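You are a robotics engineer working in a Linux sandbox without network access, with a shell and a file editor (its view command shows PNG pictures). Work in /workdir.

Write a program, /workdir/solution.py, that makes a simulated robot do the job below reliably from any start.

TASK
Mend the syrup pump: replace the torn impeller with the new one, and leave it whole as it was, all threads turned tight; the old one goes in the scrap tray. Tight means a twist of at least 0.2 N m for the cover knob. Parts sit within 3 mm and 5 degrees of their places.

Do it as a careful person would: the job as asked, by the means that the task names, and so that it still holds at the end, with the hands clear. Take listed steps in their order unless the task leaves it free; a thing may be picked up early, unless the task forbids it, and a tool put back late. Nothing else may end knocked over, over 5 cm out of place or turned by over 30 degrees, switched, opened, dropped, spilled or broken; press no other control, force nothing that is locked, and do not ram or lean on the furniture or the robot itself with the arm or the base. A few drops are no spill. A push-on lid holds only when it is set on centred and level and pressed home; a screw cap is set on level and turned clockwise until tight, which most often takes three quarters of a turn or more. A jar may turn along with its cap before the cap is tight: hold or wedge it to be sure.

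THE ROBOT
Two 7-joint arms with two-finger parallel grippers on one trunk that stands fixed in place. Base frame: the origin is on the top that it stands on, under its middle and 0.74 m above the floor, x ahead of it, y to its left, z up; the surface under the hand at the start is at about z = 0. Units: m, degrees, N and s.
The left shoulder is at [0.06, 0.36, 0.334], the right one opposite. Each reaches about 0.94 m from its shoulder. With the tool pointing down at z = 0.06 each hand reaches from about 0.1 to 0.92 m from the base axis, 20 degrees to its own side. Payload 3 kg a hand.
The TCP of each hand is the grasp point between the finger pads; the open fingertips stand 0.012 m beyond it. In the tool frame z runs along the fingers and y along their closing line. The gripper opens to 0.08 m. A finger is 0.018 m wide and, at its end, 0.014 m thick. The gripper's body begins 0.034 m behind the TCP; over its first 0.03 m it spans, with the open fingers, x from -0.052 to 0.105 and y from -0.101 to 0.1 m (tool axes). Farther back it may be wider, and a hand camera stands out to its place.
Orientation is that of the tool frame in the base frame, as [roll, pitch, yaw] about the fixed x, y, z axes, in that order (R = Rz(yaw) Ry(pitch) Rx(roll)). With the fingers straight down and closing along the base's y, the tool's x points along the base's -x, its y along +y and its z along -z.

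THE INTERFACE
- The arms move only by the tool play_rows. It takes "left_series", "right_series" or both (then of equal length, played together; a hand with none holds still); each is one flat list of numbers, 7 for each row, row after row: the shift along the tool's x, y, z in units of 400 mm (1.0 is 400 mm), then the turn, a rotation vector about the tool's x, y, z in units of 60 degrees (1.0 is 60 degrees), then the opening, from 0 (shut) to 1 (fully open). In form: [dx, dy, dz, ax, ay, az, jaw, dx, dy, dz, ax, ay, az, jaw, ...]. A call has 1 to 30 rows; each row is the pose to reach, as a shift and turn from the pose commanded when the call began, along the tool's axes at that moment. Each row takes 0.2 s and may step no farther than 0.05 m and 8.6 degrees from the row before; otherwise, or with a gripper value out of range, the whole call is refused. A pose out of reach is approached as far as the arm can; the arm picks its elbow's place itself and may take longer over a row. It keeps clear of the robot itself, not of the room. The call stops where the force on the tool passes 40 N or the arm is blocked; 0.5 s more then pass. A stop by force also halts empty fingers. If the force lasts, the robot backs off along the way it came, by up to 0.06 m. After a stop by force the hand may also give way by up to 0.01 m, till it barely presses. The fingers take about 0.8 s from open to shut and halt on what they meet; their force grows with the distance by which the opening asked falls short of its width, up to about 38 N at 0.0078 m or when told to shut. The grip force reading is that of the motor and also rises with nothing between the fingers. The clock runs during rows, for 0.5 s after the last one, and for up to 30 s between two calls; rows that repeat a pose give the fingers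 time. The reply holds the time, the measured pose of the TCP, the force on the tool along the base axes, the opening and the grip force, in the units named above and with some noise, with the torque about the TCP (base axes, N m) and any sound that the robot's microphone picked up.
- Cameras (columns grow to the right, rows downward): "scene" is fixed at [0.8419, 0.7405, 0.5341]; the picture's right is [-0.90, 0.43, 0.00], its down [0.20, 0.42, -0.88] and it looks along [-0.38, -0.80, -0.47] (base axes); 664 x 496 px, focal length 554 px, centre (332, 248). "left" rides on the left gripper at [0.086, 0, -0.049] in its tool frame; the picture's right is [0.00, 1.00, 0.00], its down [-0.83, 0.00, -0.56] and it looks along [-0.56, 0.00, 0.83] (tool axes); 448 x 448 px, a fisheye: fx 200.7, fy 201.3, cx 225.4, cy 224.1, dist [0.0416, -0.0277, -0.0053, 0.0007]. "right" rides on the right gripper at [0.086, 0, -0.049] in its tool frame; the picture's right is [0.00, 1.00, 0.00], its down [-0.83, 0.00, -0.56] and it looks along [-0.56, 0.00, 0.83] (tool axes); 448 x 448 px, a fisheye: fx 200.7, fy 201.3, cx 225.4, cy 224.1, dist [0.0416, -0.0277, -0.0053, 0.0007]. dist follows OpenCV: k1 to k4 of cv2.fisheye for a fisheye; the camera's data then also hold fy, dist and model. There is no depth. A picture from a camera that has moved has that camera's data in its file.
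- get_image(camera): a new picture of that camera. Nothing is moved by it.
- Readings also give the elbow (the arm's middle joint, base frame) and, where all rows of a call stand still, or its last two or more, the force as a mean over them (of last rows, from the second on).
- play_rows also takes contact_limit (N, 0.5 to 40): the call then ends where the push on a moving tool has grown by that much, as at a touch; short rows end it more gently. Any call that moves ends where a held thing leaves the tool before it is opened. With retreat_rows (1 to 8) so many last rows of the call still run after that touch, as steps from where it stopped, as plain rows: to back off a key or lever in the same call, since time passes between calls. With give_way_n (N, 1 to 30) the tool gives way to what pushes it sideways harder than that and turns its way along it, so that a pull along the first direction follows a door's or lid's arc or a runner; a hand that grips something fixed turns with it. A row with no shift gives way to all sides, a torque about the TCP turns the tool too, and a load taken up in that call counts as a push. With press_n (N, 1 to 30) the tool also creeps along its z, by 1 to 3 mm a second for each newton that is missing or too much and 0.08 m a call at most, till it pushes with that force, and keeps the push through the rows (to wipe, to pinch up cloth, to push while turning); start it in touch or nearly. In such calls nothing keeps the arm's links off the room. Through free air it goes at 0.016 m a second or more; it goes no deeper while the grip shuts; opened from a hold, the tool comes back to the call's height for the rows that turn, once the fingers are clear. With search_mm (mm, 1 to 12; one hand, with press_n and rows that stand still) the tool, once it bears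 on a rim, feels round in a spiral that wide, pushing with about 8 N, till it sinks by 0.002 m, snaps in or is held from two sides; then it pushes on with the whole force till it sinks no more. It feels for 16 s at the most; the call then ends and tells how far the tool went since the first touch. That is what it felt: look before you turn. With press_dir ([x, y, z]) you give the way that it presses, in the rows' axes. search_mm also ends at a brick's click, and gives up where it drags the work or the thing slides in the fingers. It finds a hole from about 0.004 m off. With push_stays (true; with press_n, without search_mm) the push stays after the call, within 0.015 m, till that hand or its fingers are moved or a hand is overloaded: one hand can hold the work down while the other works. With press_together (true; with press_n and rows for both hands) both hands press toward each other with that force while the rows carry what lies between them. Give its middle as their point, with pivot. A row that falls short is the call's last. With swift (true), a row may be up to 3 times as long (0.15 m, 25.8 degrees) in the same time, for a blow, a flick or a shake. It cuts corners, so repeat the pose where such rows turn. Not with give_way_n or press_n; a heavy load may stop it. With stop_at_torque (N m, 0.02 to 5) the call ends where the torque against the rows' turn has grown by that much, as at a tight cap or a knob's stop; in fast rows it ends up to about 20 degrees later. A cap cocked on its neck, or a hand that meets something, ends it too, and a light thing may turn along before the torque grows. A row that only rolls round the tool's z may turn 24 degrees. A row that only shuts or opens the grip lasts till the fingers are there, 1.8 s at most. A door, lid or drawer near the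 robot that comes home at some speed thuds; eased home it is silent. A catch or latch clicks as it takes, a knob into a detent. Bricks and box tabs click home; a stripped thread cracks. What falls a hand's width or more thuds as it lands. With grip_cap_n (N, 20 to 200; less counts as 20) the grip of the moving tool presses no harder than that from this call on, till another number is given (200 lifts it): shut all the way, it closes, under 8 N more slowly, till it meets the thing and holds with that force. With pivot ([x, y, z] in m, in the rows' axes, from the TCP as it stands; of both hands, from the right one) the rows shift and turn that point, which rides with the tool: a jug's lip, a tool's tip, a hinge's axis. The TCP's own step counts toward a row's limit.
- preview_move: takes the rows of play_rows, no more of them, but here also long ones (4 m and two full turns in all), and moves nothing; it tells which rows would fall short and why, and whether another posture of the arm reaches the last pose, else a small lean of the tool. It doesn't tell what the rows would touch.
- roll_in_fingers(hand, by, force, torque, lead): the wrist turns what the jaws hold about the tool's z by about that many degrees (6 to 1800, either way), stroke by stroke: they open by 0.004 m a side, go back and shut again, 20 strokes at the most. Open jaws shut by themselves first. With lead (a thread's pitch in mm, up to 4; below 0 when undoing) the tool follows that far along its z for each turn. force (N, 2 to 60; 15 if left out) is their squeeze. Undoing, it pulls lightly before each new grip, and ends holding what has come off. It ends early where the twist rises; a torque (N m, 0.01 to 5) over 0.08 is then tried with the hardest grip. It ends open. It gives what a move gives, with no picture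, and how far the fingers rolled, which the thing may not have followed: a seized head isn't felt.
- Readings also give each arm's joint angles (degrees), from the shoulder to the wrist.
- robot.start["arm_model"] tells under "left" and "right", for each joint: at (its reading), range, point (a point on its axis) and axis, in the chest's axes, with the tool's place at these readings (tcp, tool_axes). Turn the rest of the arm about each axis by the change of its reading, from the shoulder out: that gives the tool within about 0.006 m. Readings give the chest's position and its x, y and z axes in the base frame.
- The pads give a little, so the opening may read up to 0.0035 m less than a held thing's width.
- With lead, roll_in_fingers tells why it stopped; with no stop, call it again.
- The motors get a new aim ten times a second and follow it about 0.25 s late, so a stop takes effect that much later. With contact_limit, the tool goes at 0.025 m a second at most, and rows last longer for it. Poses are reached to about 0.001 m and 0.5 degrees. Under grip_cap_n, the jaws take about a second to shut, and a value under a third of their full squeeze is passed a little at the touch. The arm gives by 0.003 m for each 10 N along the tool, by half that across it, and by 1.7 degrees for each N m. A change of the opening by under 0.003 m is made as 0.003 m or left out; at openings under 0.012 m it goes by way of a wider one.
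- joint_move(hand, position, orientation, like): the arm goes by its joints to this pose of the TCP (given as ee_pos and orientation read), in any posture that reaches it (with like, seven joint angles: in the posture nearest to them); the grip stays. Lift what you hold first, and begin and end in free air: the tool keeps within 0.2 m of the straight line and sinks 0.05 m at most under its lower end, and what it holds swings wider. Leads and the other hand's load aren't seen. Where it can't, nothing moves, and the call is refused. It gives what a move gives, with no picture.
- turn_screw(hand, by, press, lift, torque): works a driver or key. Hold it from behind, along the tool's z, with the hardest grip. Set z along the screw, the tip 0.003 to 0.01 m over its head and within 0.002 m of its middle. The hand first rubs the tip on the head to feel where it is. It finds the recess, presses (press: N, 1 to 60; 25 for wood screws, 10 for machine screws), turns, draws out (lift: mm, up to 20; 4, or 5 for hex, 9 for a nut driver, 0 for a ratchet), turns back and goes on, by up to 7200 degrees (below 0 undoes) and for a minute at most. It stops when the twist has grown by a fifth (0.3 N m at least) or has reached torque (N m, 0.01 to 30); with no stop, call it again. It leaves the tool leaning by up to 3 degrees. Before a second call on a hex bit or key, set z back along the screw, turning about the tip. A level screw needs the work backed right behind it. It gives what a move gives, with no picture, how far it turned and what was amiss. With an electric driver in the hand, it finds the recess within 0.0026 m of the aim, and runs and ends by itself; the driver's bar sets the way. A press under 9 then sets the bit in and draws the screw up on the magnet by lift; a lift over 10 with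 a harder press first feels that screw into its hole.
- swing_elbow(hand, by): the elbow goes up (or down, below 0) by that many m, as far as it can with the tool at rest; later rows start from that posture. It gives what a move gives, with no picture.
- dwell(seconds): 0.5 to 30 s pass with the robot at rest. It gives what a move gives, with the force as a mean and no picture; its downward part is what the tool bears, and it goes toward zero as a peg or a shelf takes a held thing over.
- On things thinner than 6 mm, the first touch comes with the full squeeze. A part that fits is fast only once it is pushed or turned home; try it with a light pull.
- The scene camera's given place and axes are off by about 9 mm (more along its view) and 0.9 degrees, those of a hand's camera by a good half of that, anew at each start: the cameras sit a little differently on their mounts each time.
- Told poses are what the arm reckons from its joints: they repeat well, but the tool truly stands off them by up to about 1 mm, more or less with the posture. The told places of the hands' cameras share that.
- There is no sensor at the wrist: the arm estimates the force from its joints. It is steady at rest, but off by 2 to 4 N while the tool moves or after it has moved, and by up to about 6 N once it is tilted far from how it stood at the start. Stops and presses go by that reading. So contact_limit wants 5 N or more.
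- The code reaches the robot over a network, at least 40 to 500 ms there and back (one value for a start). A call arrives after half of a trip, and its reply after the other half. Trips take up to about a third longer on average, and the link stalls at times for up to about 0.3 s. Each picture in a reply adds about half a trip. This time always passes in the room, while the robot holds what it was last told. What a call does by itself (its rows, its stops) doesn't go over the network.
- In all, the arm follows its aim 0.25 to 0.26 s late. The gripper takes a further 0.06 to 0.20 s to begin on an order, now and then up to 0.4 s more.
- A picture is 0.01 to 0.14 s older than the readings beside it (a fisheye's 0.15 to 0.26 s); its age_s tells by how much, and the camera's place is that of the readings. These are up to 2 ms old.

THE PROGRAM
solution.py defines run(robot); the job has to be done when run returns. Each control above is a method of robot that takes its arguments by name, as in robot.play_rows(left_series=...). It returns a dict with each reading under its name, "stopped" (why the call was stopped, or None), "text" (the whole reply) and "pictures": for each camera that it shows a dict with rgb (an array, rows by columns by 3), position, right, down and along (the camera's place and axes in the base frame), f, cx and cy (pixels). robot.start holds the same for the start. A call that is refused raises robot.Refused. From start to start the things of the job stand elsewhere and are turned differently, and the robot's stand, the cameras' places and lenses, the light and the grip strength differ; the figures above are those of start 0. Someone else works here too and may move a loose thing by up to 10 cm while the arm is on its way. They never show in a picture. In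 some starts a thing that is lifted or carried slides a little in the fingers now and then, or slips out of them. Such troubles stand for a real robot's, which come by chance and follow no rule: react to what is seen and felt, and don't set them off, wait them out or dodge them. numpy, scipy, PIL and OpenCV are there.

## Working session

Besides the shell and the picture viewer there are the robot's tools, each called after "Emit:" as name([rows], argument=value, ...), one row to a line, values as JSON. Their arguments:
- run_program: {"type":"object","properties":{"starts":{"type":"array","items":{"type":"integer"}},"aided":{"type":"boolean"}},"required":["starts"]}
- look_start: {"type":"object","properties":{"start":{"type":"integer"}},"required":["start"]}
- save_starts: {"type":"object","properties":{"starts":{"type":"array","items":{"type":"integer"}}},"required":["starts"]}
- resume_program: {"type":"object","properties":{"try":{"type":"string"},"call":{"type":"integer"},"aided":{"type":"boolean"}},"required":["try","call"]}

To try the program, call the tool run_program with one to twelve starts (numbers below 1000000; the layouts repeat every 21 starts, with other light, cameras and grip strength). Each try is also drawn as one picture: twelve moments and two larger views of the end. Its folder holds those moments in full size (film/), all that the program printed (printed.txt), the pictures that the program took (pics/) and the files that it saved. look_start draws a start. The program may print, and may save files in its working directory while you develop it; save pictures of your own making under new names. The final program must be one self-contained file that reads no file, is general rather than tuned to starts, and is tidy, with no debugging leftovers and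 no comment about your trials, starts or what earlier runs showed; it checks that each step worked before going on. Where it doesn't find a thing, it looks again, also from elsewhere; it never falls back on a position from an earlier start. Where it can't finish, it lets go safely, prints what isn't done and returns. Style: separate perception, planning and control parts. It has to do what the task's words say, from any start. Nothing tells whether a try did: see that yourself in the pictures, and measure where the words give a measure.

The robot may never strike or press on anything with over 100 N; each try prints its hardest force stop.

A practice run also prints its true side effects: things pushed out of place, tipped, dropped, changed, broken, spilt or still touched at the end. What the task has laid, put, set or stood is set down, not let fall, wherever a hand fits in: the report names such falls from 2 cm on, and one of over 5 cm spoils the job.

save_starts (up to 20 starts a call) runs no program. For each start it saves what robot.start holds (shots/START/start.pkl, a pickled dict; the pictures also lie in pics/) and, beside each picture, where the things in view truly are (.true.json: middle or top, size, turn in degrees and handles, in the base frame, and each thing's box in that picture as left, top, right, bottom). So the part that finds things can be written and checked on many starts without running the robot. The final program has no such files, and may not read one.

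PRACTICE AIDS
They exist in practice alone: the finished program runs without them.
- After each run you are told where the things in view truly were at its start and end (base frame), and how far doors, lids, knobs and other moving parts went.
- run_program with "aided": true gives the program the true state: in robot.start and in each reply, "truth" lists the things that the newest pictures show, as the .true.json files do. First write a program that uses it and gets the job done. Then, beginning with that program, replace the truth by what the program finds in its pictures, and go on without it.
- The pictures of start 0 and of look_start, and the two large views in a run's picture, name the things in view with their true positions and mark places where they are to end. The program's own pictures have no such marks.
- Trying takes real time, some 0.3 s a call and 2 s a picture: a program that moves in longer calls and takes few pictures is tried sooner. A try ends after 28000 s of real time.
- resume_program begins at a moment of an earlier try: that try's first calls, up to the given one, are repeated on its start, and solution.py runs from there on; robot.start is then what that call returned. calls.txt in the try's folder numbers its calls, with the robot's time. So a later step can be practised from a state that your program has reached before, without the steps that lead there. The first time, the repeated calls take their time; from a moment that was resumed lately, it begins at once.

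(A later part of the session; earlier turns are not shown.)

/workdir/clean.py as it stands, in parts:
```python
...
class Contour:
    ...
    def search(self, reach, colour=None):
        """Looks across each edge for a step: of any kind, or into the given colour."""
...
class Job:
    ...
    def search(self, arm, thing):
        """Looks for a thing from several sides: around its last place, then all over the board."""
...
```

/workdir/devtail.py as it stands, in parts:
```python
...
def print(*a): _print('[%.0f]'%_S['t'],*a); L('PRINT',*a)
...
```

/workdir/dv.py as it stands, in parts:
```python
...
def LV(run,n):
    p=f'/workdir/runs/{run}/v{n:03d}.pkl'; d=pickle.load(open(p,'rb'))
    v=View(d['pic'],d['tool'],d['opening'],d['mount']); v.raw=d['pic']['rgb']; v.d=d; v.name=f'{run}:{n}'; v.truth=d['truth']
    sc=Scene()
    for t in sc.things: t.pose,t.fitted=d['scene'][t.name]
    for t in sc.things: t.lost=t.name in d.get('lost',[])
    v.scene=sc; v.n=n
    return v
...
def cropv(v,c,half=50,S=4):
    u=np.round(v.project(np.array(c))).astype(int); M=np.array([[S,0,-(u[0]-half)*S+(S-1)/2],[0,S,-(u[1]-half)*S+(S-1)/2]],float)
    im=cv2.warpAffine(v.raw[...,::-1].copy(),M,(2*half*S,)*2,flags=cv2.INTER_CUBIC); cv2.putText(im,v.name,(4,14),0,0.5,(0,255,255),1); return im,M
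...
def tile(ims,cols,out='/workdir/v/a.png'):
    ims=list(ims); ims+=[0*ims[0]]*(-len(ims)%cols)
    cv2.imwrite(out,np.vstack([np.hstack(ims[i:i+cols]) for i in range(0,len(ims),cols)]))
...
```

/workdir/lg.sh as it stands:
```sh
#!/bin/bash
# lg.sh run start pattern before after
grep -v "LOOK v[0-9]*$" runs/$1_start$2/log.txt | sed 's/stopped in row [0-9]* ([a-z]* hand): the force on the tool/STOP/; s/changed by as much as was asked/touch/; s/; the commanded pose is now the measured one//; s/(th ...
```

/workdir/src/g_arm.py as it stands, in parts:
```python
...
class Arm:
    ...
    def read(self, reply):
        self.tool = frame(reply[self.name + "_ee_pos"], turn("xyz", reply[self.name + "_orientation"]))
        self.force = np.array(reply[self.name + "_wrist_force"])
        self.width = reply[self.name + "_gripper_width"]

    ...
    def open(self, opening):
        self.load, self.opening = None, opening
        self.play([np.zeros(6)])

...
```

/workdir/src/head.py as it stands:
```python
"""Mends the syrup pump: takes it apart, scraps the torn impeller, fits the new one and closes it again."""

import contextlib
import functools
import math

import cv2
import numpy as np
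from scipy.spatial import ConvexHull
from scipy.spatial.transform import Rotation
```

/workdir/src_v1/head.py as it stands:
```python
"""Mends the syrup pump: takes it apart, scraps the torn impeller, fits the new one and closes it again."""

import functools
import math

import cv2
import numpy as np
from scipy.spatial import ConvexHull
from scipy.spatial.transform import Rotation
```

Emit:
run_program(starts=[7,11,18,4,10,15,19,30], aided=true)

```text
start 7: the program ran to its end; ended at 924 s after 397 calls; force stops 0; side effects: pump knob is still touched; picture: runs/016_start7/film.png
truly, at the start (base frame, m): new impeller middle [0.371, -0.074, 0.026], turned 159.0 degrees; wear plate middle [0.475, -0.03, 0.096], turned 90.0 degrees; pump cover middle [0.475, -0.03, 0.113], turned 90.0 degrees; cover knob middle [0.475, -0.076, 0.124], turned 90.0 degrees; cover knob middle [0.475, 0.016, 0.124], turned 90.0 degrees; scrap tray top [0.485, 0.25, 0.012], turned 90.0 degrees; scrap tray middle [0.485, 0.25, 0.02], turned 90.0 degrees; tape dispenser middle [0.5, 0.6, 0.196], turned -90.0 degrees; stapler arm middle [0.29, 0.609, 0.201], turned to -0.0 degrees (shut 0.0, open 9.0); stapler middle [0.29, 0.61, 0.176], turned -100.0 degrees
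truly, at the end (base frame, m): new impeller middle [0.475, -0.03, 0.09], turned -30.0 degrees; wear plate middle [0.475, -0.03, 0.096], turned 90.0 degrees; pump cover middle [0.475, -0.031, 0.113], turned 90.0 degrees; cover knob middle [0.405, -0.19, 0.024], turned -149.0 degrees; cover knob middle [0.434, -0.273, 0.058], turned 87.0 degrees; torn impeller middle [0.485, 0.251, 0.03], turned 90.0 degrees; tape dispenser middle [0.5, 0.6, 0.196], turned -90.0 degrees; syrup pump middle [0.475, -0.03, 0.062], turned 90.0 degrees; syrup pump board middle [0.485, -0.03, 0.008], turned 90.0 degrees; stapler arm middle [0.29, 0.609, 0.201], turned to -0.0 degrees (shut 0.0, open 9.0); cheesecloth middle [0.22, -0.459, 0.028], its own corners [[0.236, -0.44, 0.009], [0.277, -0.351, 0.005], [0.244, -0.523, 0.03], [0.18, -0.607, 0.001]], 21% lying open; stapler middle [0.29, 0.61, 0.176], turned -100.0 degrees; scrap tray middle [0.485, 0.25, 0.02], turned 90.0 degrees; syrup pump leaflet middle [0.193, 0.059, 0.133], turned 94.0 degrees
truly, parts that move: stapler arm turns from 0 (shut) to 9 (open) degrees: -0 at the start, -0 to -0 on the way, -0 at the end
DEVDROP right knob
[143] Setback: the right knob slipped out of the fingers.
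DEVDROP right knob
[178] Setback: the right knob slipped out of the fingers.
DEVDROP left knob
[322] Setback: the left knob slipped out of the fingers.
[371] Setback: there is no room for the hand at the left knob.
[572] Setback: the cover slipped out of the fingers.
DEVDROP wear plate
[642] Setback: the wear plate slipped out of the fingers.
[922] Stopped: row 1 steps farther than a row can; nothing moved.
[922] Stopped: row 1 steps farther than a row can; nothing moved.
[924] Not done: putting back the left knob, putting back the right knob.

start 11: the program ran to its end; ended at 1051 s after 445 calls; force stops 9, the hardest at 70 N; side effects: pump impeller is still touched; pump plate is still touched; picture: runs/016_start11/film.png
truly, at the start (base frame, m): new impeller middle [0.385, -0.026, 0.026], turned -88.0 degrees; wear plate middle [0.475, -0.03, 0.096], turned 90.0 degrees; pump cover middle [0.475, -0.03, 0.113], turned 90.0 degrees; cover knob middle [0.475, -0.076, 0.124], turned 90.0 degrees; cover knob middle [0.475, 0.016, 0.124], turned 90.0 degrees; scrap tray top [0.485, 0.25, 0.012], turned 90.0 degrees; scrap tray middle [0.485, 0.25, 0.02], turned 90.0 degrees; syrup pump middle [0.475, -0.03, 0.062], turned 90.0 degrees; tape dispenser middle [0.5, 0.6, 0.196], turned -90.0 degrees; syrup pump board middle [0.485, -0.03, 0.008], turned 90.0 degrees
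truly, at the end (base frame, m): new impeller middle [0.405, -0.331, 0.026], turned -90.0 degrees; wear plate middle [0.405, -0.331, 0.031], turned 90.0 degrees; pump cover middle [0.575, -0.106, 0.021], turned 115.0 degrees; cover knob middle [0.406, -0.17, 0.024], turned -149.0 degrees; cover knob middle [0.365, -0.211, 0.024], turned -88.0 degrees; torn impeller middle [0.485, 0.253, 0.03], turned 88.0 degrees; scrap tray top [0.485, 0.25, 0.012], turned 90.0 degrees; cheesecloth middle [0.22, -0.459, 0.028], its own corners [[0.236, -0.44, 0.009], [0.277, -0.351, 0.005], [0.244, -0.523, 0.03], [0.18, -0.607, 0.001]], 21% lying open; tape dispenser middle [0.5, 0.6, 0.196], turned -90.0 degrees; syrup pump middle [0.475, -0.03, 0.062], turned 90.0 degrees; syrup pump board middle [0.485, -0.03, 0.008], turned 90.0 degrees; scrap tray middle [0.485, 0.25, 0.02], turned 90.0 degrees; syrup pump leaflet middle [0.169, -0.004, 0.133], turned 92.0 degrees
truly, parts that move: stapler arm turns from 0 (shut) to 9 (open) degrees: -0 at the start, -0 to -0 on the way, -0 at the end
DEVDROP right knob
[141] Setback: the right knob slipped out of the fingers.
DEVDROP wear plate
[359] Setback: the wear plate slipped out of the fingers.
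DEVDROP cover
[663] Setback: the cover slipped out of the fingers.
[882] Setback: the right hand was stopped on its way.
[909] Setback: the right hand was stopped on its way.
[927] Setback: the right hand was stopped on its way.
[953] Setback: the right hand was stopped on its way.
[980] Setback: the right hand was stopped on its way.
[1006] Setback: the right hand was stopped on its way.
[1024] Setback: the right hand was stopped on its way.
[1026] Stopped: the cover could not be handled.
[1050] Stopped: the right hand was stopped on its way.
[1051] Not done: putting back the cover, putting back the left knob, putting back the right knob.

start 18: the program ran to its end; ended at 547 s after 231 calls; force stops 0; side effects: none; picture: runs/016_start18/film.png
truly, at the start (base frame, m): new impeller middle [0.384, 0.044, 0.026], turned 156.0 degrees; wear plate middle [0.525, -0.03, 0.096], turned 90.0 degrees; pump cover middle [0.525, -0.03, 0.113], turned 90.0 degrees; cover knob middle [0.525, -0.076, 0.124], turned 90.0 degrees; cover knob middle [0.525, 0.016, 0.124], turned 90.0 degrees; scrap tray top [0.535, 0.25, 0.012], turned 90.0 degrees; syrup pump middle [0.525, -0.03, 0.062], turned 90.0 degrees; tape dispenser middle [0.55, 0.6, 0.196], turned -90.0 degrees; syrup pump board middle [0.535, -0.03, 0.008], turned 90.0 degrees; scrap tray middle [0.535, 0.25, 0.02], turned 90.0 degrees; stapler arm middle [0.34, 0.609, 0.201], turned to -0.0 degrees (shut 0.0, open 9.0); stapler middle [0.34, 0.61, 0.176], turned -100.0 degrees
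truly, at the end (base frame, m): new impeller middle [0.384, 0.044, 0.026], turned 156.0 degrees; wear plate middle [0.525, -0.03, 0.096], turned 90.0 degrees; pump cover middle [0.525, -0.03, 0.113], turned 90.0 degrees; cover knob middle [0.456, -0.191, 0.024], turned -150.0 degrees; cover knob middle [0.437, 0.011, 0.02], turned 3.0 degrees; scrap tray top [0.535, 0.25, 0.012], turned 90.0 degrees; tape dispenser middle [0.55, 0.6, 0.196], turned -90.0 degrees; stapler arm middle [0.34, 0.609, 0.201], turned to -0.0 degrees (shut 0.0, open 9.0); stapler middle [0.34, 0.61, 0.176], turned -100.0 degrees; cheesecloth middle [0.27, -0.459, 0.028], its own corners [[0.286, -0.44, 0.009], [0.327, -0.351, 0.005], [0.294, -0.523, 0.03], [0.23, -0.607, 0.001]], 21% lying open; scrap tray middle [0.535, 0.25, 0.02], turned 90.0 degrees
truly, parts that move: stapler arm turns from 0 (shut) to 9 (open) degrees: -0 at the start, -0 to -0 on the way, -0 at the end
DEVDROP right knob
[137] Setback: the right knob slipped out of the fingers.
DEVDROP right knob
[171] Setback: the right knob slipped out of the fingers.
DEVDROP left knob
[310] Setback: the left knob slipped out of the fingers.
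[325] Setback: there is no room for the hand at the left knob.
[356] Setback: there is no room for the hand at the left knob.
[388] Setback: there is no room for the hand at the left knob.
[419] Setback: there is no room for the hand at the left knob.
[452] Setback: there is no room for the hand at the left knob.
[488] Setback: there is no room for the hand at the left knob.
[520] Setback: there is no room for the hand at the left knob.
[539] Stopped: the left knob could not be handled.
[546] Not done: taking off the left knob, taking off the cover, taking off the wear plate, scrapping the torn impeller, fitting the new impeller, putting back the wear plate, putting back the cover, putting back the left knob, putting back the right knob.

start 4: the program ran to its end; ended at 691 s after 273 calls; force stops 5, the hardest at 72 N; side effects: pump impeller old is still touched; pump plate is still touched; picture: runs/016_start4/film.png
truly, at the start (base frame, m): new impeller middle [0.397, 0.07, 0.026], turned -118.0 degrees; wear plate middle [0.525, 0.02, 0.096], turned 90.0 degrees; pump cover middle [0.525, 0.02, 0.113], turned 90.0 degrees; cover knob middle [0.525, -0.026, 0.124], turned 90.0 degrees; cover knob middle [0.525, 0.066, 0.124], turned 90.0 degrees; scrap tray top [0.535, 0.3, 0.012], turned 90.0 degrees; scrap tray middle [0.535, 0.3, 0.02], turned 90.0 degrees; syrup pump middle [0.525, 0.02, 0.062], turned 90.0 degrees; syrup pump board middle [0.535, 0.02, 0.008], turned 90.0 degrees; syrup pump leaflet middle [0.203, 0.07, 0.133], turned 91.0 degrees; tape dispenser middle [0.55, 0.65, 0.196], turned -90.0 degrees; stapler middle [0.34, 0.66, 0.176], turned -100.0 degrees
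truly, at the end (base frame, m): new impeller middle [0.397, 0.07, 0.026], turned -118.0 degrees; wear plate middle [0.636, -0.18, 0.036], turned -53.0 degrees; pump cover middle [0.598, -0.067, 0.039], turned 77.0 degrees; cover knob middle [0.453, -0.139, 0.024], turned -148.0 degrees; cover knob middle [0.494, -0.1, 0.024], turned 154.0 degrees; torn impeller middle [0.636, -0.182, 0.03], turned -78.0 degrees; scrap tray top [0.535, 0.3, 0.012], turned 90.0 degrees; syrup pump board middle [0.535, 0.02, 0.007], turned 90.0 degrees; syrup pump middle [0.525, 0.02, 0.062], turned 90.0 degrees; tape dispenser middle [0.55, 0.65, 0.196], turned -90.0 degrees; stapler middle [0.34, 0.66, 0.176], turned -100.0 degrees; scrap tray middle [0.535, 0.3, 0.02], turned 90.0 degrees; cheesecloth middle [0.27, -0.409, 0.028], its own corners [[0.286, -0.39, 0.009], [0.327, -0.301, 0.005], [0.294, -0.473, 0.03], [0.23, -0.557, 0.001]], 21% lying open
truly, parts that move: stapler arm turns from 0 (shut) to 9 (open) degrees: -0 at the start, -0 to -0 on the way, -0 at the end
DEVDROP cover
[316] Setback: the cover slipped out of the fingers.
DEVDROP cover
[382] Setback: the cover slipped out of the fingers.
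[425] Setback: the fingers did not get hold of the cover.
[525] Setback: the right hand was stopped on its way.
[557] Setback: the right hand was stopped on its way.
[596] Setback: the right hand was stopped on its way.
[634] Setback: the right hand was stopped on its way.
[677] Setback: the right hand was stopped on its way.
[679] Stopped: the cover could not be handled.
[690] Stopped: the right hand could not reach its place.
[691] Not done: taking off the cover, taking off the wear plate, scrapping the torn impeller, fitting the new impeller, putting back the wear plate, putting back the cover, putting back the left knob, putting back the right knob.

start 10: the program ran to its end; ended at 3082 s after 718 calls; force stops 0; side effects: none; picture: runs/016_start10/film.png
truly, at the start (base frame, m): new impeller middle [0.424, -0.019, 0.026], turned 164.0 degrees; wear plate middle [0.525, 0.02, 0.096], turned 90.0 degrees; pump cover middle [0.525, 0.02, 0.113], turned 90.0 degrees; cover knob middle [0.525, -0.026, 0.124], turned 90.0 degrees; cover knob middle [0.525, 0.066, 0.124], turned 90.0 degrees; scrap tray top [0.535, 0.3, 0.012], turned 90.0 degrees; scrap tray middle [0.535, 0.3, 0.02], turned 90.0 degrees; syrup pump middle [0.525, 0.02, 0.062], turned 90.0 degrees; stapler middle [0.34, 0.66, 0.176], turned -100.0 degrees; stapler arm middle [0.34, 0.659, 0.201], turned to -0.0 degrees (shut 0.0, open 9.0); syrup pump board middle [0.535, 0.02, 0.008], turned 90.0 degrees; tape dispenser middle [0.55, 0.65, 0.196], turned -90.0 degrees; syrup pump leaflet middle [0.2, 0.066, 0.133], turned 92.0 degrees
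truly, at the end (base frame, m): new impeller middle [0.525, 0.02, 0.09], turned 152.0 degrees; wear plate middle [0.564, -0.076, 0.036], turned 1.0 degrees; pump cover middle [0.635, -0.18, 0.028], turned 90.0 degrees; cover knob middle [0.455, -0.139, 0.024], turned -149.0 degrees; cover knob middle [0.416, -0.1, 0.024], turned -89.0 degrees; torn impeller middle [0.535, 0.301, 0.03], turned 90.0 degrees; scrap tray top [0.535, 0.3, 0.012], turned 90.0 degrees; scrap tray middle [0.535, 0.3, 0.02], turned 90.0 degrees; cheesecloth middle [0.27, -0.409, 0.028], its own corners [[0.286, -0.39, 0.009], [0.327, -0.301, 0.005], [0.294, -0.473, 0.03], [0.23, -0.557, 0.001]], 21% lying open
truly, parts that move: stapler arm turns from 0 (shut) to 9 (open) degrees: -0 at the start, -0 to -0 on the way, -0 at the end
DEVDROP cover
[293] Setback: the cover slipped out of the fingers.
DEVDROP torn impeller
[403] Setback: the torn impeller slipped out of the fingers.
DEVDROP new impeller
[469] Setback: the new impeller slipped out of the fingers.
DEVDROP wear plate
[546] Setback: the wear plate slipped out of the fingers.
[884] Setback: the wear plate was not found.
[1241] Setback: the wear plate was not found.
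[1598] Setback: the wear plate was not found.
[1961] Setback: the wear plate was not found.
[2327] Setback: the wear plate was not found.
[2692] Setback: the wear plate was not found.
[3056] Setback: the wear plate was not found.
[3074] Stopped: the wear plate could not be handled.
[3082] Not done: putting back the wear plate, putting back the cover, putting back the left knob, putting back the right knob.

start 15: the program ran to its end; ended at 1272 s after 527 calls; force stops 0; side effects: none; picture: runs/016_start15/film.png
truly, at the start (base frame, m): new impeller middle [0.401, 0.206, 0.026], turned 27.0 degrees; wear plate middle [0.525, 0.02, 0.096], turned 90.0 degrees; pump cover middle [0.525, 0.02, 0.113], turned 90.0 degrees; cover knob middle [0.525, -0.026, 0.124], turned 90.0 degrees; cover knob middle [0.525, 0.066, 0.124], turned 90.0 degrees; scrap tray top [0.535, 0.3, 0.012], turned 90.0 degrees; tape dispenser middle [0.55, 0.65, 0.196], turned -90.0 degrees; stapler arm middle [0.34, 0.659, 0.201], turned to -0.0 degrees (shut 0.0, open 9.0); stapler middle [0.34, 0.66, 0.176], turned -100.0 degrees; scrap tray middle [0.535, 0.3, 0.02], turned 90.0 degrees; syrup pump middle [0.525, 0.02, 0.062], turned 90.0 degrees
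truly, at the end (base frame, m): new impeller middle [0.524, 0.021, 0.09], turned 151.0 degrees; wear plate middle [0.524, 0.021, 0.096], turned 90.0 degrees; pump cover middle [0.524, 0.021, 0.113], turned 90.0 degrees; cover knob middle [0.524, -0.025, 0.124], turned 173.0 degrees; cover knob middle [0.524, 0.067, 0.124], turned -57.0 degrees; torn impeller middle [0.535, 0.301, 0.03], turned 89.0 degrees; scrap tray top [0.535, 0.3, 0.012], turned 90.0 degrees; scrap tray middle [0.535, 0.3, 0.02], turned 90.0 degrees; cheesecloth middle [0.27, -0.409, 0.028], its own corners [[0.286, -0.39, 0.009], [0.327, -0.301, 0.005], [0.294, -0.473, 0.03], [0.23, -0.557, 0.001]], 21% lying open
truly, parts that move: stapler arm turns from 0 (shut) to 9 (open) degrees: -0 at the start, -0 to -0 on the way, -0 at the end
DEVDROP right knob
[158] Setback: the right knob slipped out of the fingers.
[204] Setback: the fingers met something on the way to the right knob.
[240] Setback: the fingers met something on the way to the right knob.
[274] Setback: the fingers met something on the way to the right knob.
DEVDROP right knob
[313] Setback: the right knob slipped out of the fingers.
[542] Setback: the wear plate slipped out of the fingers.
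DEVDROP torn impeller
[632] Setback: the torn impeller slipped out of the fingers.
DEVDROP new impeller
[721] Setback: the new impeller slipped out of the fingers.
[1272] The pump is mended.

start 19: the program ran to its end; ended at 1810 s after 629 calls; force stops 1, the hardest at 40 N; side effects: none; picture: runs/016_start19/film.png
truly, at the start (base frame, m): new impeller middle [0.517, 0.085, 0.026], turned -33.0 degrees; wear plate middle [0.475, -0.03, 0.096], turned 90.0 degrees; pump cover middle [0.475, -0.03, 0.113], turned 90.0 degrees; cover knob middle [0.475, -0.076, 0.124], turned 90.0 degrees; cover knob middle [0.475, 0.016, 0.124], turned 90.0 degrees; scrap tray top [0.485, 0.25, 0.012], turned 90.0 degrees; syrup pump middle [0.475, -0.03, 0.062], turned 90.0 degrees; tape dispenser middle [0.5, 0.6, 0.196], turned -90.0 degrees; syrup pump board middle [0.485, -0.03, 0.008], turned 90.0 degrees; scrap tray middle [0.485, 0.25, 0.02], turned 90.0 degrees; stapler arm middle [0.29, 0.609, 0.201], turned to -0.0 degrees (shut 0.0, open 9.0); stapler middle [0.29, 0.61, 0.176], turned -100.0 degrees
truly, at the end (base frame, m): new impeller middle [0.475, -0.03, 0.09], turned -88.0 degrees; wear plate middle [0.475, -0.03, 0.096], turned 90.0 degrees; pump cover middle [0.474, -0.03, 0.113], turned 90.0 degrees; cover knob middle [0.433, -0.199, 0.02], turned 180.0 degrees; cover knob middle [0.475, 0.016, 0.124], turned 58.0 degrees; torn impeller middle [0.485, 0.251, 0.03], turned 149.0 degrees; scrap tray top [0.485, 0.25, 0.012], turned 90.0 degrees; tape dispenser middle [0.5, 0.6, 0.196], turned -90.0 degrees; scrap tray middle [0.485, 0.25, 0.02], turned 90.0 degrees; cheesecloth middle [0.22, -0.459, 0.028], its own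 corners [[0.236, -0.44, 0.009], [0.277, -0.351, 0.005], [0.244, -0.523, 0.03], [0.18, -0.607, 0.001]], 21% lying open
truly, parts that move: stapler arm turns from 0 (shut) to 9 (open) degrees: -0 at the start, -0 to -0 on the way, -0 at the end
DEVDROP left knob
[275] Setback: the left knob slipped out of the fingers.
[669] Setback: the left knob was not found.
[922] Setback: the left knob was not found.
DEVDROP torn impeller
[1173] Setback: the torn impeller slipped out of the fingers.
DEVDROP new impeller
[1264] Setback: the new impeller slipped out of the fingers.
DEVDROP right knob
[1556] Setback: the right knob slipped out of the fingers.
[1605] Setback: the fingers met something on the way to the right knob.
[1638] Setback: the fingers met something on the way to the right knob.
[1672] Setback: the fingers met something on the way to the right knob.
[1704] Setback: the fingers met something on the way to the right knob.
[1737] Setback: the fingers met something on the way to the right knob.
[1769] Setback: the fingers met something on the way to the right knob.
[1802] Setback: the fingers met something on the way to the right knob.
[1805] Stopped: the right knob could not be handled.
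[1810] Not done: putting back the right knob.

start 30: the program ran to its end; ended at 1573 s after 650 calls; force stops 1, the hardest at 40 N; side effects: none; picture: runs/016_start30/film.png
truly, at the start (base frame, m): new impeller middle [0.423, 0.132, 0.026], turned -52.0 degrees; wear plate middle [0.525, 0.02, 0.096], turned 90.0 degrees; pump cover middle [0.525, 0.02, 0.113], turned 90.0 degrees; cover knob middle [0.525, -0.026, 0.124], turned 90.0 degrees; cover knob middle [0.525, 0.066, 0.124], turned 90.0 degrees; scrap tray top [0.48, 0.266, 0.012], turned -85.0 degrees; scrap tray middle [0.48, 0.266, 0.02], turned -85.0 degrees; tape dispenser middle [0.55, 0.65, 0.196], turned -90.0 degrees; syrup pump middle [0.525, 0.02, 0.062], turned 90.0 degrees; stapler arm middle [0.34, 0.659, 0.201], turned to -0.0 degrees (shut 0.0, open 9.0); stapler middle [0.34, 0.66, 0.176], turned -100.0 degrees; syrup pump board middle [0.535, 0.02, 0.008], turned 90.0 degrees; syrup pump leaflet middle [0.216, 0.021, 0.133], turned 90.0 degrees
truly, at the end (base frame, m): new impeller middle [0.525, 0.019, 0.09], turned -30.0 degrees; wear plate middle [0.524, 0.02, 0.096], turned 90.0 degrees; pump cover middle [0.524, 0.019, 0.113], turned -90.0 degrees; cover knob middle [0.524, -0.026, 0.124], turned -134.0 degrees; cover knob middle [0.525, 0.066, 0.124], turned -7.0 degrees; torn impeller middle [0.479, 0.266, 0.03], turned 95.0 degrees; scrap tray top [0.48, 0.266, 0.012], turned -86.0 degrees; tape dispenser middle [0.55, 0.65, 0.196], turned -90.0 degrees; scrap tray middle [0.48, 0.266, 0.02], turned -86.0 degrees; cheesecloth middle [0.27, -0.409, 0.028], its own corners [[0.286, -0.39, 0.009], [0.327, -0.301, 0.005], [0.294, -0.473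, 0.03], [0.23, -0.557, 0.001]], 21% lying open
truly, parts that move: stapler arm turns from 0 (shut) to 9 (open) degrees: -0 at the start, -0 to -0 on the way, -0 at the end
DEVDROP right knob
[146] Setback: the right knob slipped out of the fingers.
DEVDROP cover
[444] Setback: the cover slipped out of the fingers.
DEVDROP cover
[499] Setback: the cover slipped out of the fingers.
DEVDROP wear plate
[556] Setback: the wear plate slipped out of the fingers.
DEVDROP torn impeller
[652] Setback: the torn impeller slipped out of the fingers.
DEVDROP new impeller
[742] Setback: the new impeller slipped out of the fingers.
DEVDROP left knob
[884] Setback: the left knob slipped out of the fingers.
[1573] The pump is mended.
```

```bash
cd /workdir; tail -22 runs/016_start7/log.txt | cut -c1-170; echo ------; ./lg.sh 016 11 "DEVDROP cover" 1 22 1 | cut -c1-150
```

```text
  #382 LOOK v071
  #383 892.9 r rows16  (419.7 -241.9 210.1 y63.1 t-0.0) F [-0.7, 0.8, -0.9] Tz 0.06 w 0.0798 0.1  
  #384 LOOK v072
  #385 896.9 r rows16  (419.7 -241.6 209.4 y173.1 t0.1) F [-0.7, 0.0, -1.0] Tz 0.05 w 0.0798 0.0  
  #386 LOOK v073
     find_lost v071 left knob e0.75 c1.00 s1.00 (398.7 -247.3 16.3 y-76.2 l78.0) ERR [0.5, -0.2, -0.4] yaw -11.2 truetilt 76 3.9s
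  #387 906.5 r rows14  (370.8 -254.4 63.5 y194.2 t24.0) F [-0.2, 0.9, 0.2] Tz 0.23 w 0.0558 0.0  
  #388 LOOK v074
     find_near v074 left knob e0.76 c1.00 s1.00 (398.7 -247.8 16.3 y102.4 l78.0) ERR [0.5, -0.3, -0.4] yaw -12.6 truetilt 76 0.1s
  #389 907.9 r rows2  (370.8 -254.4 63.5 y192.7 t24.0) F [-0.3, 1.4, 0.1] Tz 0.12 w 0.0558 0.0  
  #390 910.6 r rows8 {'contact_limit': 14} (370.6 -253.9 23.6 y192.7 t24.0) F [0.5, 0.9, 0.0] Tz 0.15 w 0.0558 0.1  
  #391 911.8 r rows1 {'grip_cap_n': 200} (370.6 -254.0 23.6 y192.7 t24.0) F [0.5, 0.9, 0.0] Tz 0.1 w 0.0258 36.7  
  #392 913.4 r rows5  (370.4 -254.0 37.7 y192.7 t24.0) F [0.1, 0.8, -2.6] Tz -0.04 w 0.0258 36.7  
SCREW_ON right left knob
LAY_DOWN right left knob
  #393 918.2 r rows22  (386.3 -256.6 166.2 y148.0 t6.2) F [-1.0, 0.1, -2.7] Tz -0.09 w 0.0258 36.9  right hand out of reach, approached as far as the arm can: row 15 (row
  #394 921.9 r rows15  (428.7 -266.7 68.2 y115.0 t-12.0) F [-0.2, 1.2, 0.1] Tz 0.1 w 0.0258 37.0  
PRINT Stopped: row 1 steps farther than a row can; nothing moved.
LAY_DOWN right left knob
PRINT Stopped: row 1 steps farther than a row can; nothing moved.
  #395 923.5 l rows2  (459.3 419.7 330.0 y0.2 t-0.1) F [0.3, -1.1, -0.2] Tz 0.0 w 0.034 0.1  
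PRINT Not done: putting back the left knob, putting back the right knob.
------
SLIDE_ON right cover
DEVDROP cover
#296 661.7 r  (494.0 -63.6 151.6 y90.0 t-0.0) F [-0.5, -1.4, 0.3] w 0.0419 0.0  
#297 663.0 r  (494.2 -63.8 151.6 y90.0 t-0.3) F [-1.1, -0.8, 0.8] w 0.0 31.5  
PRINT Setback: the cover slipped out of the fingers.
BACK_OFF right cover
#298 664.2 r  (494.2 -63.8 151.5 y90.0 t-0.3) F [-1.1, -0.6, 0.7] w 0.0499 0.1  
#299 665.7 r  (493.7 -64.0 181.4 y89.9 t-0.3) F [-0.3, -0.1, 0.9] w 0.0499 0.0  
FETCH right cover
SEARCH right cover
#300 669.9 r  (493.4 -63.7 209.7 y-30.7 t-0.3) F [-1.9, -0.8, -1.4] w 0.0798 0.1  
#302 673.9 r  (493.5 -63.4 209.7 y79.2 t-0.2) F [-1.4, -0.1, 0.5] w 0.0798 0.0  
#304 678.0 r  (493.4 -63.3 210.1 y189.3 t0.3) F [-0.3, -0.4, 0.3] w 0.0798 0.1  
find_lost v047 cover e0.63 c1.00 s0.63 (476.1 -29.4 92.4 y89.9 l1.7) ERR [-98.6, 76.5, 84.4] yaw -25.1 tt 180 49.4s
#306 711.8 r  (475.1 -29.3 155.2 y89.8 t0.1) F [-0.5, -0.2, 1.0] w 0.0499 0.1  
find_near v050 cover NONE 0.1s
SEARCH right cover
#308 716.0 r  (475.4 -29.7 210.2 y-26.7 t-0.2) F [0.3, -0.2, -1.0] w 0.0798 0.0  
#310 720.1 r  (475.6 -29.4 209.8 y83.6 t-0.1) F [-0.7, -0.9, 0.8] w 0.0798 0.0  
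#312 724.1 r  (475.2 -28.9 209.7 y193.5 t0.2) F [-0.9, -0.3, 1.6] w 0.0798 0.1  
find_lost v051 cover e0.59 c1.00 s0.49 (476.4 -29.3 92.2 y90.3 l0.5) ERR [-98.6, 76.8, 84.2] yaw -24.7 tt 180 48.8s
#314 757.9 r  (475.8 -28.8 154.5 y90.6 t0.3) F [-1.2, -0.5, 0.1] w 0.0499 0.1  
find_near v054 cover NONE 0.1s
SEARCH right cover
```

```bash
cd /workdir; for s in 7 11 18 4 10 15 19 30; do echo "== $s"; grep -E "DEVDROP|left the tool|find_lost" runs/016_start$s/log.txt | sed 's/^ *//; s/ F \[.*//; s/truetilt/tt/; s/find_lost //' | uniq -c -f1 | awk '!/NONE/{print} /NONE/{n++} END{print "none:",n}' | cut -c6-135 | head -16; done
```

```text
== 7
 1 DEVDROP right knob
 1 v006 right knob e0.84 c0.99 s1.00 (418.7 -165.2 8.7 y27.8 l0.4) ERR [0.7, 0.7, 0.7] yaw 0.8 tt 0 3.2s
 1 DEVDROP right knob
 1 v010 right knob e0.85 c1.00 s1.00 (408.0 -184.7 8.7 y5.1 l0.2) ERR [0.1, 0.3, 0.7] yaw -0.9 tt 0 3.1s
 1 DEVDROP left knob
 1 v016 left knob e0.74 c1.00 s0.92 (405.4 -66.9 17.0 y-15.0 l78.4) ERR [0.4, -0.1, 0.3] yaw -26.0 tt 77 13.7s
 1 v020 left knob e0.76 c1.00 s1.00 (405.1 -66.5 17.1 y-13.8 l79.4) ERR [0.4, 0.2, 0.1] yaw -24.8 tt 77 14.5s
 1 v023 left knob e0.77 c1.00 s1.00 (404.8 -66.9 16.8 y-13.6 l79.0) ERR [0.2, -0.2, -0.2] yaw -24.6 tt 77 16.1s
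 1 v027 left knob e0.82 c1.00 s0.99 (405.0 -67.0 16.9 y-14.5 l77.7) ERR [0.2, -0.2, 0.3] yaw -25.5 tt 77 14.4s
 1 v031 left knob e0.78 c1.00 s0.99 (404.7 -66.8 16.9 y-14.1 l78.7) ERR [-0.0, -0.0, -0.0] yaw -25.1 tt 77 15.1s
 1 v035 left knob e0.79 c1.00 s1.00 (405.1 -66.9 17.0 y-14.6 l78.1) ERR [0.2, -0.1, 0.3] yaw -25.6 tt 77 15.3s
 1 #236 571.9 r rows13  (475.3 -28.9 148.3 y89.8 t-0.0)
 1 v040 cover e0.89 c1.00 s0.97 (475.2 -29.2 100.4 y89.8 l0.1) ERR [0.2, -0.2, 0.4] yaw -0.2 tt 0 17.7s
 1 DEVDROP wear plate
 1 v046 wear plate e0.92 c1.00 s1.00 (475.1 -36.4 115.9 y89.7 l0.5) ERR [0.1, 0.6, -0.1] yaw -0.3 tt 0 15.4s
 1 v071 left knob e0.75 c1.00 s1.00 (398.7 -247.3 16.3 y-76.2 l78.0) ERR [0.5, -0.2, -0.4] yaw -11.2 tt 76 3.9s
== 11
 1 DEVDROP right knob
 1 v006 right knob e0.70 c1.00 s1.00 (475.5 -76.2 113.9 y2.9 l0.1) ERR [0.5, -0.2, -0.1] yaw -0.1 tt 0 16.1s
 1 DEVDROP wear plate
 1 v016 wear plate e0.83 c1.00 s1.00 (483.4 -184.4 13.2 y90.1 l4.4) ERR [0.4, -0.1, 0.2] yaw 0.1 tt 5 5.0s
 1 v020 wear plate e0.83 c1.00 s1.00 (483.1 -184.7 13.5 y90.0 l4.1) ERR [0.1, -0.4, 0.5] yaw -0.0 tt 5 18.1s
 1 v024 wear plate e0.80 c1.00 s1.00 (483.1 -184.6 13.3 y89.8 l4.2) ERR [0.2, -0.3, 0.3] yaw -0.2 tt 5 16.5s
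 1 v028 wear plate e0.83 c1.00 s1.00 (482.8 -184.3 13.2 y90.0 l4.3) ERR [-0.2, -0.0, 0.2] yaw 0.0 tt 5 17.4s
 1 DEVDROP cover
 1 v047 cover e0.63 c1.00 s0.63 (476.1 -29.4 92.4 y89.9 l1.7) ERR [-98.6, 76.5, 84.4] yaw -25.1 tt 180 49.4s
 1 v051 cover e0.59 c1.00 s0.49 (476.4 -29.3 92.2 y90.3 l0.5) ERR [-98.6, 76.8, 84.2] yaw -24.7 tt 180 48.8s
 1 v055 cover e0.63 c1.00 s0.48 (476.2 -29.3 91.7 y90.2 l0.8) ERR [-98.8, 76.5, 83.7] yaw -24.8 tt 180 49.2s
 1 v059 cover e0.58 c1.00 s0.45 (476.6 -29.2 90.8 y90.2 l1.6) ERR [-98.7, 76.6, 82.8] yaw -24.8 tt 180 45.2s
 
== 18
 1 DEVDROP right knob
 1 v006 right knob e0.85 c0.93 s1.00 (474.8 -159.5 8.4 y35.3 l0.5) ERR [-0.3, 0.4, 0.4] yaw -1.7 tt 0 3.2s
 1 DEVDROP right knob
 1 v010 right knob e0.85 c1.00 s1.00 (452.1 -190.1 7.9 y0.2 l0.8) ERR [0.1, 0.7, -0.1] yaw 0.2 tt 0 3.2s
 1 DEVDROP left knob
 1 v016 left knob e0.73 c1.00 s0.90 (448.2 -0.6 17.5 y-135.1 l80.9) ERR [0.1, -0.5, 0.0] yaw 11.9 tt 76 13.7s
 1 v019 left knob e0.81 c1.00 s1.00 (447.7 -0.0 15.7 y-135.1 l78.9) ERR [-0.4, 0.0, -1.3] yaw 11.9 tt 76 13.8s
 1 v022 left knob e0.80 c1.00 s1.00 (447.5 -0.3 15.7 y-135.4 l78.7) ERR [-0.5, -0.1, -1.2] yaw 11.6 tt 76 13.4s
 1 v025 left knob e0.79 c1.00 s1.00 (447.6 -0.3 16.0 y-135.4 l79.4) ERR [-0.5, -0.1, -1.1] yaw 11.6 tt 76 15.2s
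 1 v028 left knob e0.72 c1.00 s1.00 (448.1 -0.5 16.6 y-135.5 l80.3) ERR [-0.0, -0.3, -0.7] yaw 11.5 tt 76 17.5s
 1 v031 left knob e0.79 c1.00 s1.00 (447.8 -0.1 16.1 y-134.9 l79.3) ERR [-0.4, -0.1, -0.9] yaw 12.1 tt 76 14.6s
 1 v034 left knob e0.79 c1.00 s1.00 (447.6 -0.2 16.1 y-135.4 l79.2) ERR [-0.5, -0.0, -0.9] yaw 11.6 tt 76 15.5s
 
== 4
 1 DEVDROP cover
 1 v010 cover e0.70 c1.00 s0.74 (526.5 21.0 92.8 y89.2 l1.3) ERR [-67.3, 92.9, 66.8] yaw 6.2 tt 65 50.4s
 1 DEVDROP cover
 1 v014 cover e0.70 c1.00 s1.00 (610.4 -133.6 30.9 y81.3 l16.0) ERR [14.3, -58.8, 4.4] yaw -1.7 tt 65 14.9s
 1 v018 cover e0.73 c1.00 s1.00 (610.3 -133.3 30.3 y82.7 l16.0) ERR [14.1, -58.5, 3.8] yaw -0.3 tt 65 53.2s
 
== 10
 1 DEVDROP cover
 1 v010 cover e0.86 c1.00 s1.00 (621.1 -150.2 14.6 y90.2 l6.1) ERR [1.2, 1.1, -0.5] yaw 0.2 tt 7 4.7s
 1 DEVDROP torn impeller
 1 v022 torn impeller e0.72 c1.00 s1.00 (524.9 20.6 91.4 y-0.2 l3.1) ERR [-0.2, 0.4, -0.7] yaw -0.2 tt 3 4.3s
 1 DEVDROP new impeller
 1 v028 new impeller e0.90 c1.00 s1.00 (456.7 161.7 7.4 y31.0 l0.2) ERR [-0.4, 0.7, -0.6] yaw -0.0 tt 0 3.7s
 1 DEVDROP wear plate
 62
== 15
 1 DEVDROP right knob
 1 v006 right knob e0.88 c1.00 s1.00 (483.3 -179.0 38.7 y-0.1 l179.7) ERR [-0.7, -0.0, -1.3] yaw -1.1 tt 180 15.3s
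 1 v010 right knob e0.79 c1.00 s1.00 (484.3 -178.6 38.8 y-0.1 l179.6) ERR [0.2, 0.5, -1.2] yaw -1.1 tt 180 4.6s
 1 v014 right knob e0.78 c1.00 s1.00 (484.0 -178.7 37.9 y0.2 l179.5) ERR [-0.1, 0.4, -2.1] yaw -0.8 tt 180 4.5s
 1 v018 right knob e0.80 c1.00 s1.00 (483.8 -178.7 38.3 y0.2 l179.5) ERR [-0.2, 0.4, -1.7] yaw -0.8 tt 180 4.8s
 1 DEVDROP right knob
 1 v022 right knob e0.77 c1.00 s1.00 (494.6 -258.5 38.8 y43.1 l179.0) ERR [-1.1, -0.6, -1.2] yaw 0.1 tt 180 4.9s
 1 #230 541.8 r rows22  (451.4 -278.5 76.0 y89.7 t0.2)
 1 v032 wear plate e0.92 c1.00 s1.00 (452.7 -277.7 7.3 y89.9 l0.5) ERR [-0.3, 0.2, -0.7] yaw -1.1 tt 0 5.2s
 1 DEVDROP torn impeller
 1 v042 torn impeller e0.68 c1.00 s1.00 (523.2 20.4 91.2 y-0.2 l5.8) ERR [-1.0, -0.3, 0.1] yaw -0.2 tt 6 27.9s
 1 DEVDROP new impeller
 1 v048 new impeller e0.87 c1.00 s1.00 (404.2 199.0 8.2 y0.7 l0.1) ERR [0.2, -0.0, 0.2] yaw -0.3 tt 0 0.7s
 1 v070 right knob e0.75 c1.00 s1.00 (474.4 -153.4 14.8 y-156.3 l78.7) ERR [0.2, -0.0, -2.1] yaw 26.7 tt 76 13.1s
 1 v074 right knob e0.73 c1.00 s1.00 (474.7 -153.4 15.4 y-156.0 l80.0) ERR [0.3, -0.0, -1.8] yaw 27.0 tt 76 4.0s
 1 v078 right knob e0.72 c1.00 s1.00 (473.7 -153.6 15.2 y-158.8 l79.1) ERR [0.2, 0.1, -1.8] yaw 24.2 tt 76 4.2s
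== 19
 1 DEVDROP left knob
 1 v017 left knob e0.76 c1.00 s0.30 (461.4 -16.0 120.5 y15.9 l0.9) ERR [-5.4, 10.9, -5.5] yaw 1.9 tt 0 17.8s
 1 v084 left knob e0.46 c1.00 s0.79 (464.8 -31.2 122.5 y14.3 l0.8) ERR [-2.2, -4.0, -3.5] yaw 0.3 tt 0 15.3s
 1 DEVDROP torn impeller
 1 v098 torn impeller e0.65 c1.00 s1.00 (474.4 -30.3 90.3 y0.4 l3.0) ERR [0.3, -0.0, -0.7] yaw -0.6 tt 3 30.0s
 1 DEVDROP new impeller
 1 v104 new impeller e0.81 c1.00 s1.00 (519.1 83.0 7.3 y2.2 l0.8) ERR [0.0, 0.2, -0.7] yaw 0.2 tt 0 3.4s
 1 DEVDROP right knob
 1 v124 right knob e0.70 c1.00 s1.00 (422.1 -210.9 16.7 y136.6 l78.0) ERR [-0.1, -0.5, 0.0] yaw -13.4 tt 76 16.6s
 1 v128 right knob e0.78 c1.00 s1.00 (422.3 -210.9 16.1 y136.7 l77.6) ERR [0.1, -0.5, -0.4] yaw -13.3 tt 76 4.6s
 1 v132 right knob e0.78 c1.00 s1.00 (422.7 -211.1 16.2 y136.5 l77.7) ERR [0.5, -0.8, -0.4] yaw -13.5 tt 76 4.6s
 1 v136 right knob e0.78 c1.00 s1.00 (422.6 -211.1 16.4 y136.5 l78.4) ERR [0.4, -0.7, -0.4] yaw -13.5 tt 76 4.0s
 1 v140 right knob e0.77 c1.00 s1.00 (422.6 -211.0 15.9 y136.1 l77.8) ERR [0.5, -0.8, -0.7] yaw -13.9 tt 76 3.8s
 1 v144 right knob e0.80 c1.00 s1.00 (422.7 -211.0 16.2 y136.4 l78.1) ERR [0.5, -0.6, -0.6] yaw -13.6 tt 76 3.8s
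 1 v148 right knob e0.78 c1.00 s1.00 (422.7 -210.9 16.3 y136.0 l78.4) ERR [0.6, -0.7, -0.5] yaw -14.0 tt 76 4.0s
 23
== 30
 1 DEVDROP right knob
 1 v006 right knob e0.76 c1.00 s1.00 (472.6 -110.9 16.1 y-5.4 l78.6) ERR [0.2, 0.5, -0.7] yaw -10.4 tt 76 13.7s
 1 v010 right knob e0.80 c1.00 s1.00 (473.0 -111.1 15.9 y-8.6 l78.1) ERR [-0.4, 0.4, -0.8] yaw -13.6 tt 76 13.3s
 1 v014 right knob e0.79 c1.00 s1.00 (472.2 -110.7 16.2 y-4.8 l78.4) ERR [0.1, 0.6, -0.6] yaw -9.8 tt 76 13.8s
 1 v018 right knob e0.79 c1.00 s1.00 (473.2 -111.2 16.1 y-8.4 l78.7) ERR [-0.2, 0.3, -0.7] yaw -13.4 tt 76 13.6s
 1 DEVDROP cover
 1 v025 cover e0.84 c1.00 s0.98 (586.4 -82.0 7.9 y34.4 l0.6) ERR [0.3, -0.1, -0.1] yaw -0.6 tt 0 18.6s
 1 DEVDROP cover
 1 v029 cover e0.83 c1.00 s1.00 (620.5 -149.0 14.0 y129.0 l7.1) ERR [0.5, -0.4, -0.1] yaw 0.0 tt 8 5.2s
 1 DEVDROP wear plate
 1 v035 wear plate e0.95 c1.00 s1.00 (525.3 15.4 115.9 y89.7 l0.4) ERR [0.3, -0.6, -0.1] yaw -0.3 tt 0 18.4s
 1 DEVDROP torn impeller
 1 v045 torn impeller e0.72 c1.00 s1.00 (525.3 20.8 90.5 y-0.5 l2.0) ERR [0.6, 1.3, -0.5] yaw -0.5 tt 2 28.4s
 1 DEVDROP new impeller
 1 v051 new impeller e0.87 c1.00 s1.00 (455.8 160.9 7.1 y-0.4 l0.2) ERR [-0.2, 0.9, -0.9] yaw -0.4 tt 0 3.6s
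 1 DEVDROP left knob
```

```bash
cd /workdir; grep -h "out of reach" runs/016_start7/log.txt | cut -c90-400; ./lg.sh 016 19 "met something" 4 0 1 | cut -c1-170; ./lg.sh 016 15 "met something" 3 0 1 | cut -c1-170; cat > /tmp/a.py <<'E'
exec(open('/workdir/dv.py').read())
ims=[]
for run,ns,c in (('016_start11',(47,48),(.575,-.106,.02)),('016_start4',(10,11),(.594,-.072,.035)),('016_start10',None,(.564,-.076,.035)),('016_start19',(17,18),(.467,-.027,.14))):
    if ns is None:
        import re
        n=int(re.search(r'find_lost v(\d+) wear plate',open(f'runs/{run}/log.txt').read())[1]); ns=(n,n+1)
    for n in ns:
        v=LV(run,n); ims.append(cropv(v,c,75,2)[0])
    print(run,[ {k:t[k] for k in ('name','centre','yaw','tilt')} for t in v.truth if 'centre' in t and np.linalg.norm(np.array(t['centre'])-c)<.02])
tile(ims,4)
E
python3 /tmp/a.py
```

```text
0258 36.9  right hand out of reach, approached as far as the arm can: row 15 (row 15: joint 5, 6 at its end (1 is at the shoulder); short by 0.001 m and 4.0 degrees)
#544 1600.8 r  (442.2 -189.8 64.9 y46.8 t27.8) F [0.3, 1.0, -0.2] w 0.0559 0.1  
find_near v127 right knob e0.65 c1.00 s1.00 (422.5 -210.8 16.7 y136.5 l78.0) ERR [0.3, -0.4, 0.0] yaw -13.5 tt 76 0.1s
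#546 1602.6 r  (442.2 -189.8 64.9 y46.7 t27.8) F [0.3, 0.9, -0.2] w 0.0559 0.2  
#547 1605.3 r {'cl': 14} (442.9 -189.8 29.8 y46.7 t27.9) F [1.4, 1.8, 1.5] w 0.0559 0.1 STOP touch; the commanded pose now lies on the row's line, as far along as the too
PRINT Setback: the fingers met something on the way to the right knob.
find_near v009 right knob e0.79 c1.00 s1.00 (484.4 -179.4 38.7 y120.1 l179.7) ERR [0.3, -0.4, -1.3] yaw -0.9 tt 180 0.1s
#87 201.5 r  (484.2 -179.3 61.3 y53.7 t-20.1) F [-0.6, -0.9, 1.9] w 0.056 0.0  
#88 204.3 r {'cl': 14} (484.2 -179.5 28.4 y53.7 t-20.1) F [0.5, 1.6, 3.3] w 0.056 0.1 STOP touch; the commanded pose now lies on the row's line, as far along as the tool 
PRINT Setback: the fingers met something on the way to the right knob.
016_start11 [{'name': 'pump cover', 'centre': [0.575, -0.106, 0.021], 'yaw': 115.0, 'tilt': 180}]
016_start4 [{'name': 'pump cover', 'centre': [0.594, -0.072, 0.039], 'yaw': 83.0, 'tilt': 65}]
016_start10 [{'name': 'wear plate', 'centre': [0.564, -0.076, 0.036], 'yaw': 1.0, 'tilt': 90}]
016_start19 [{'name': 'cover knob', 'centre': [0.467, -0.027, 0.142], 'yaw': -76.0, 'tilt': 0}]
```

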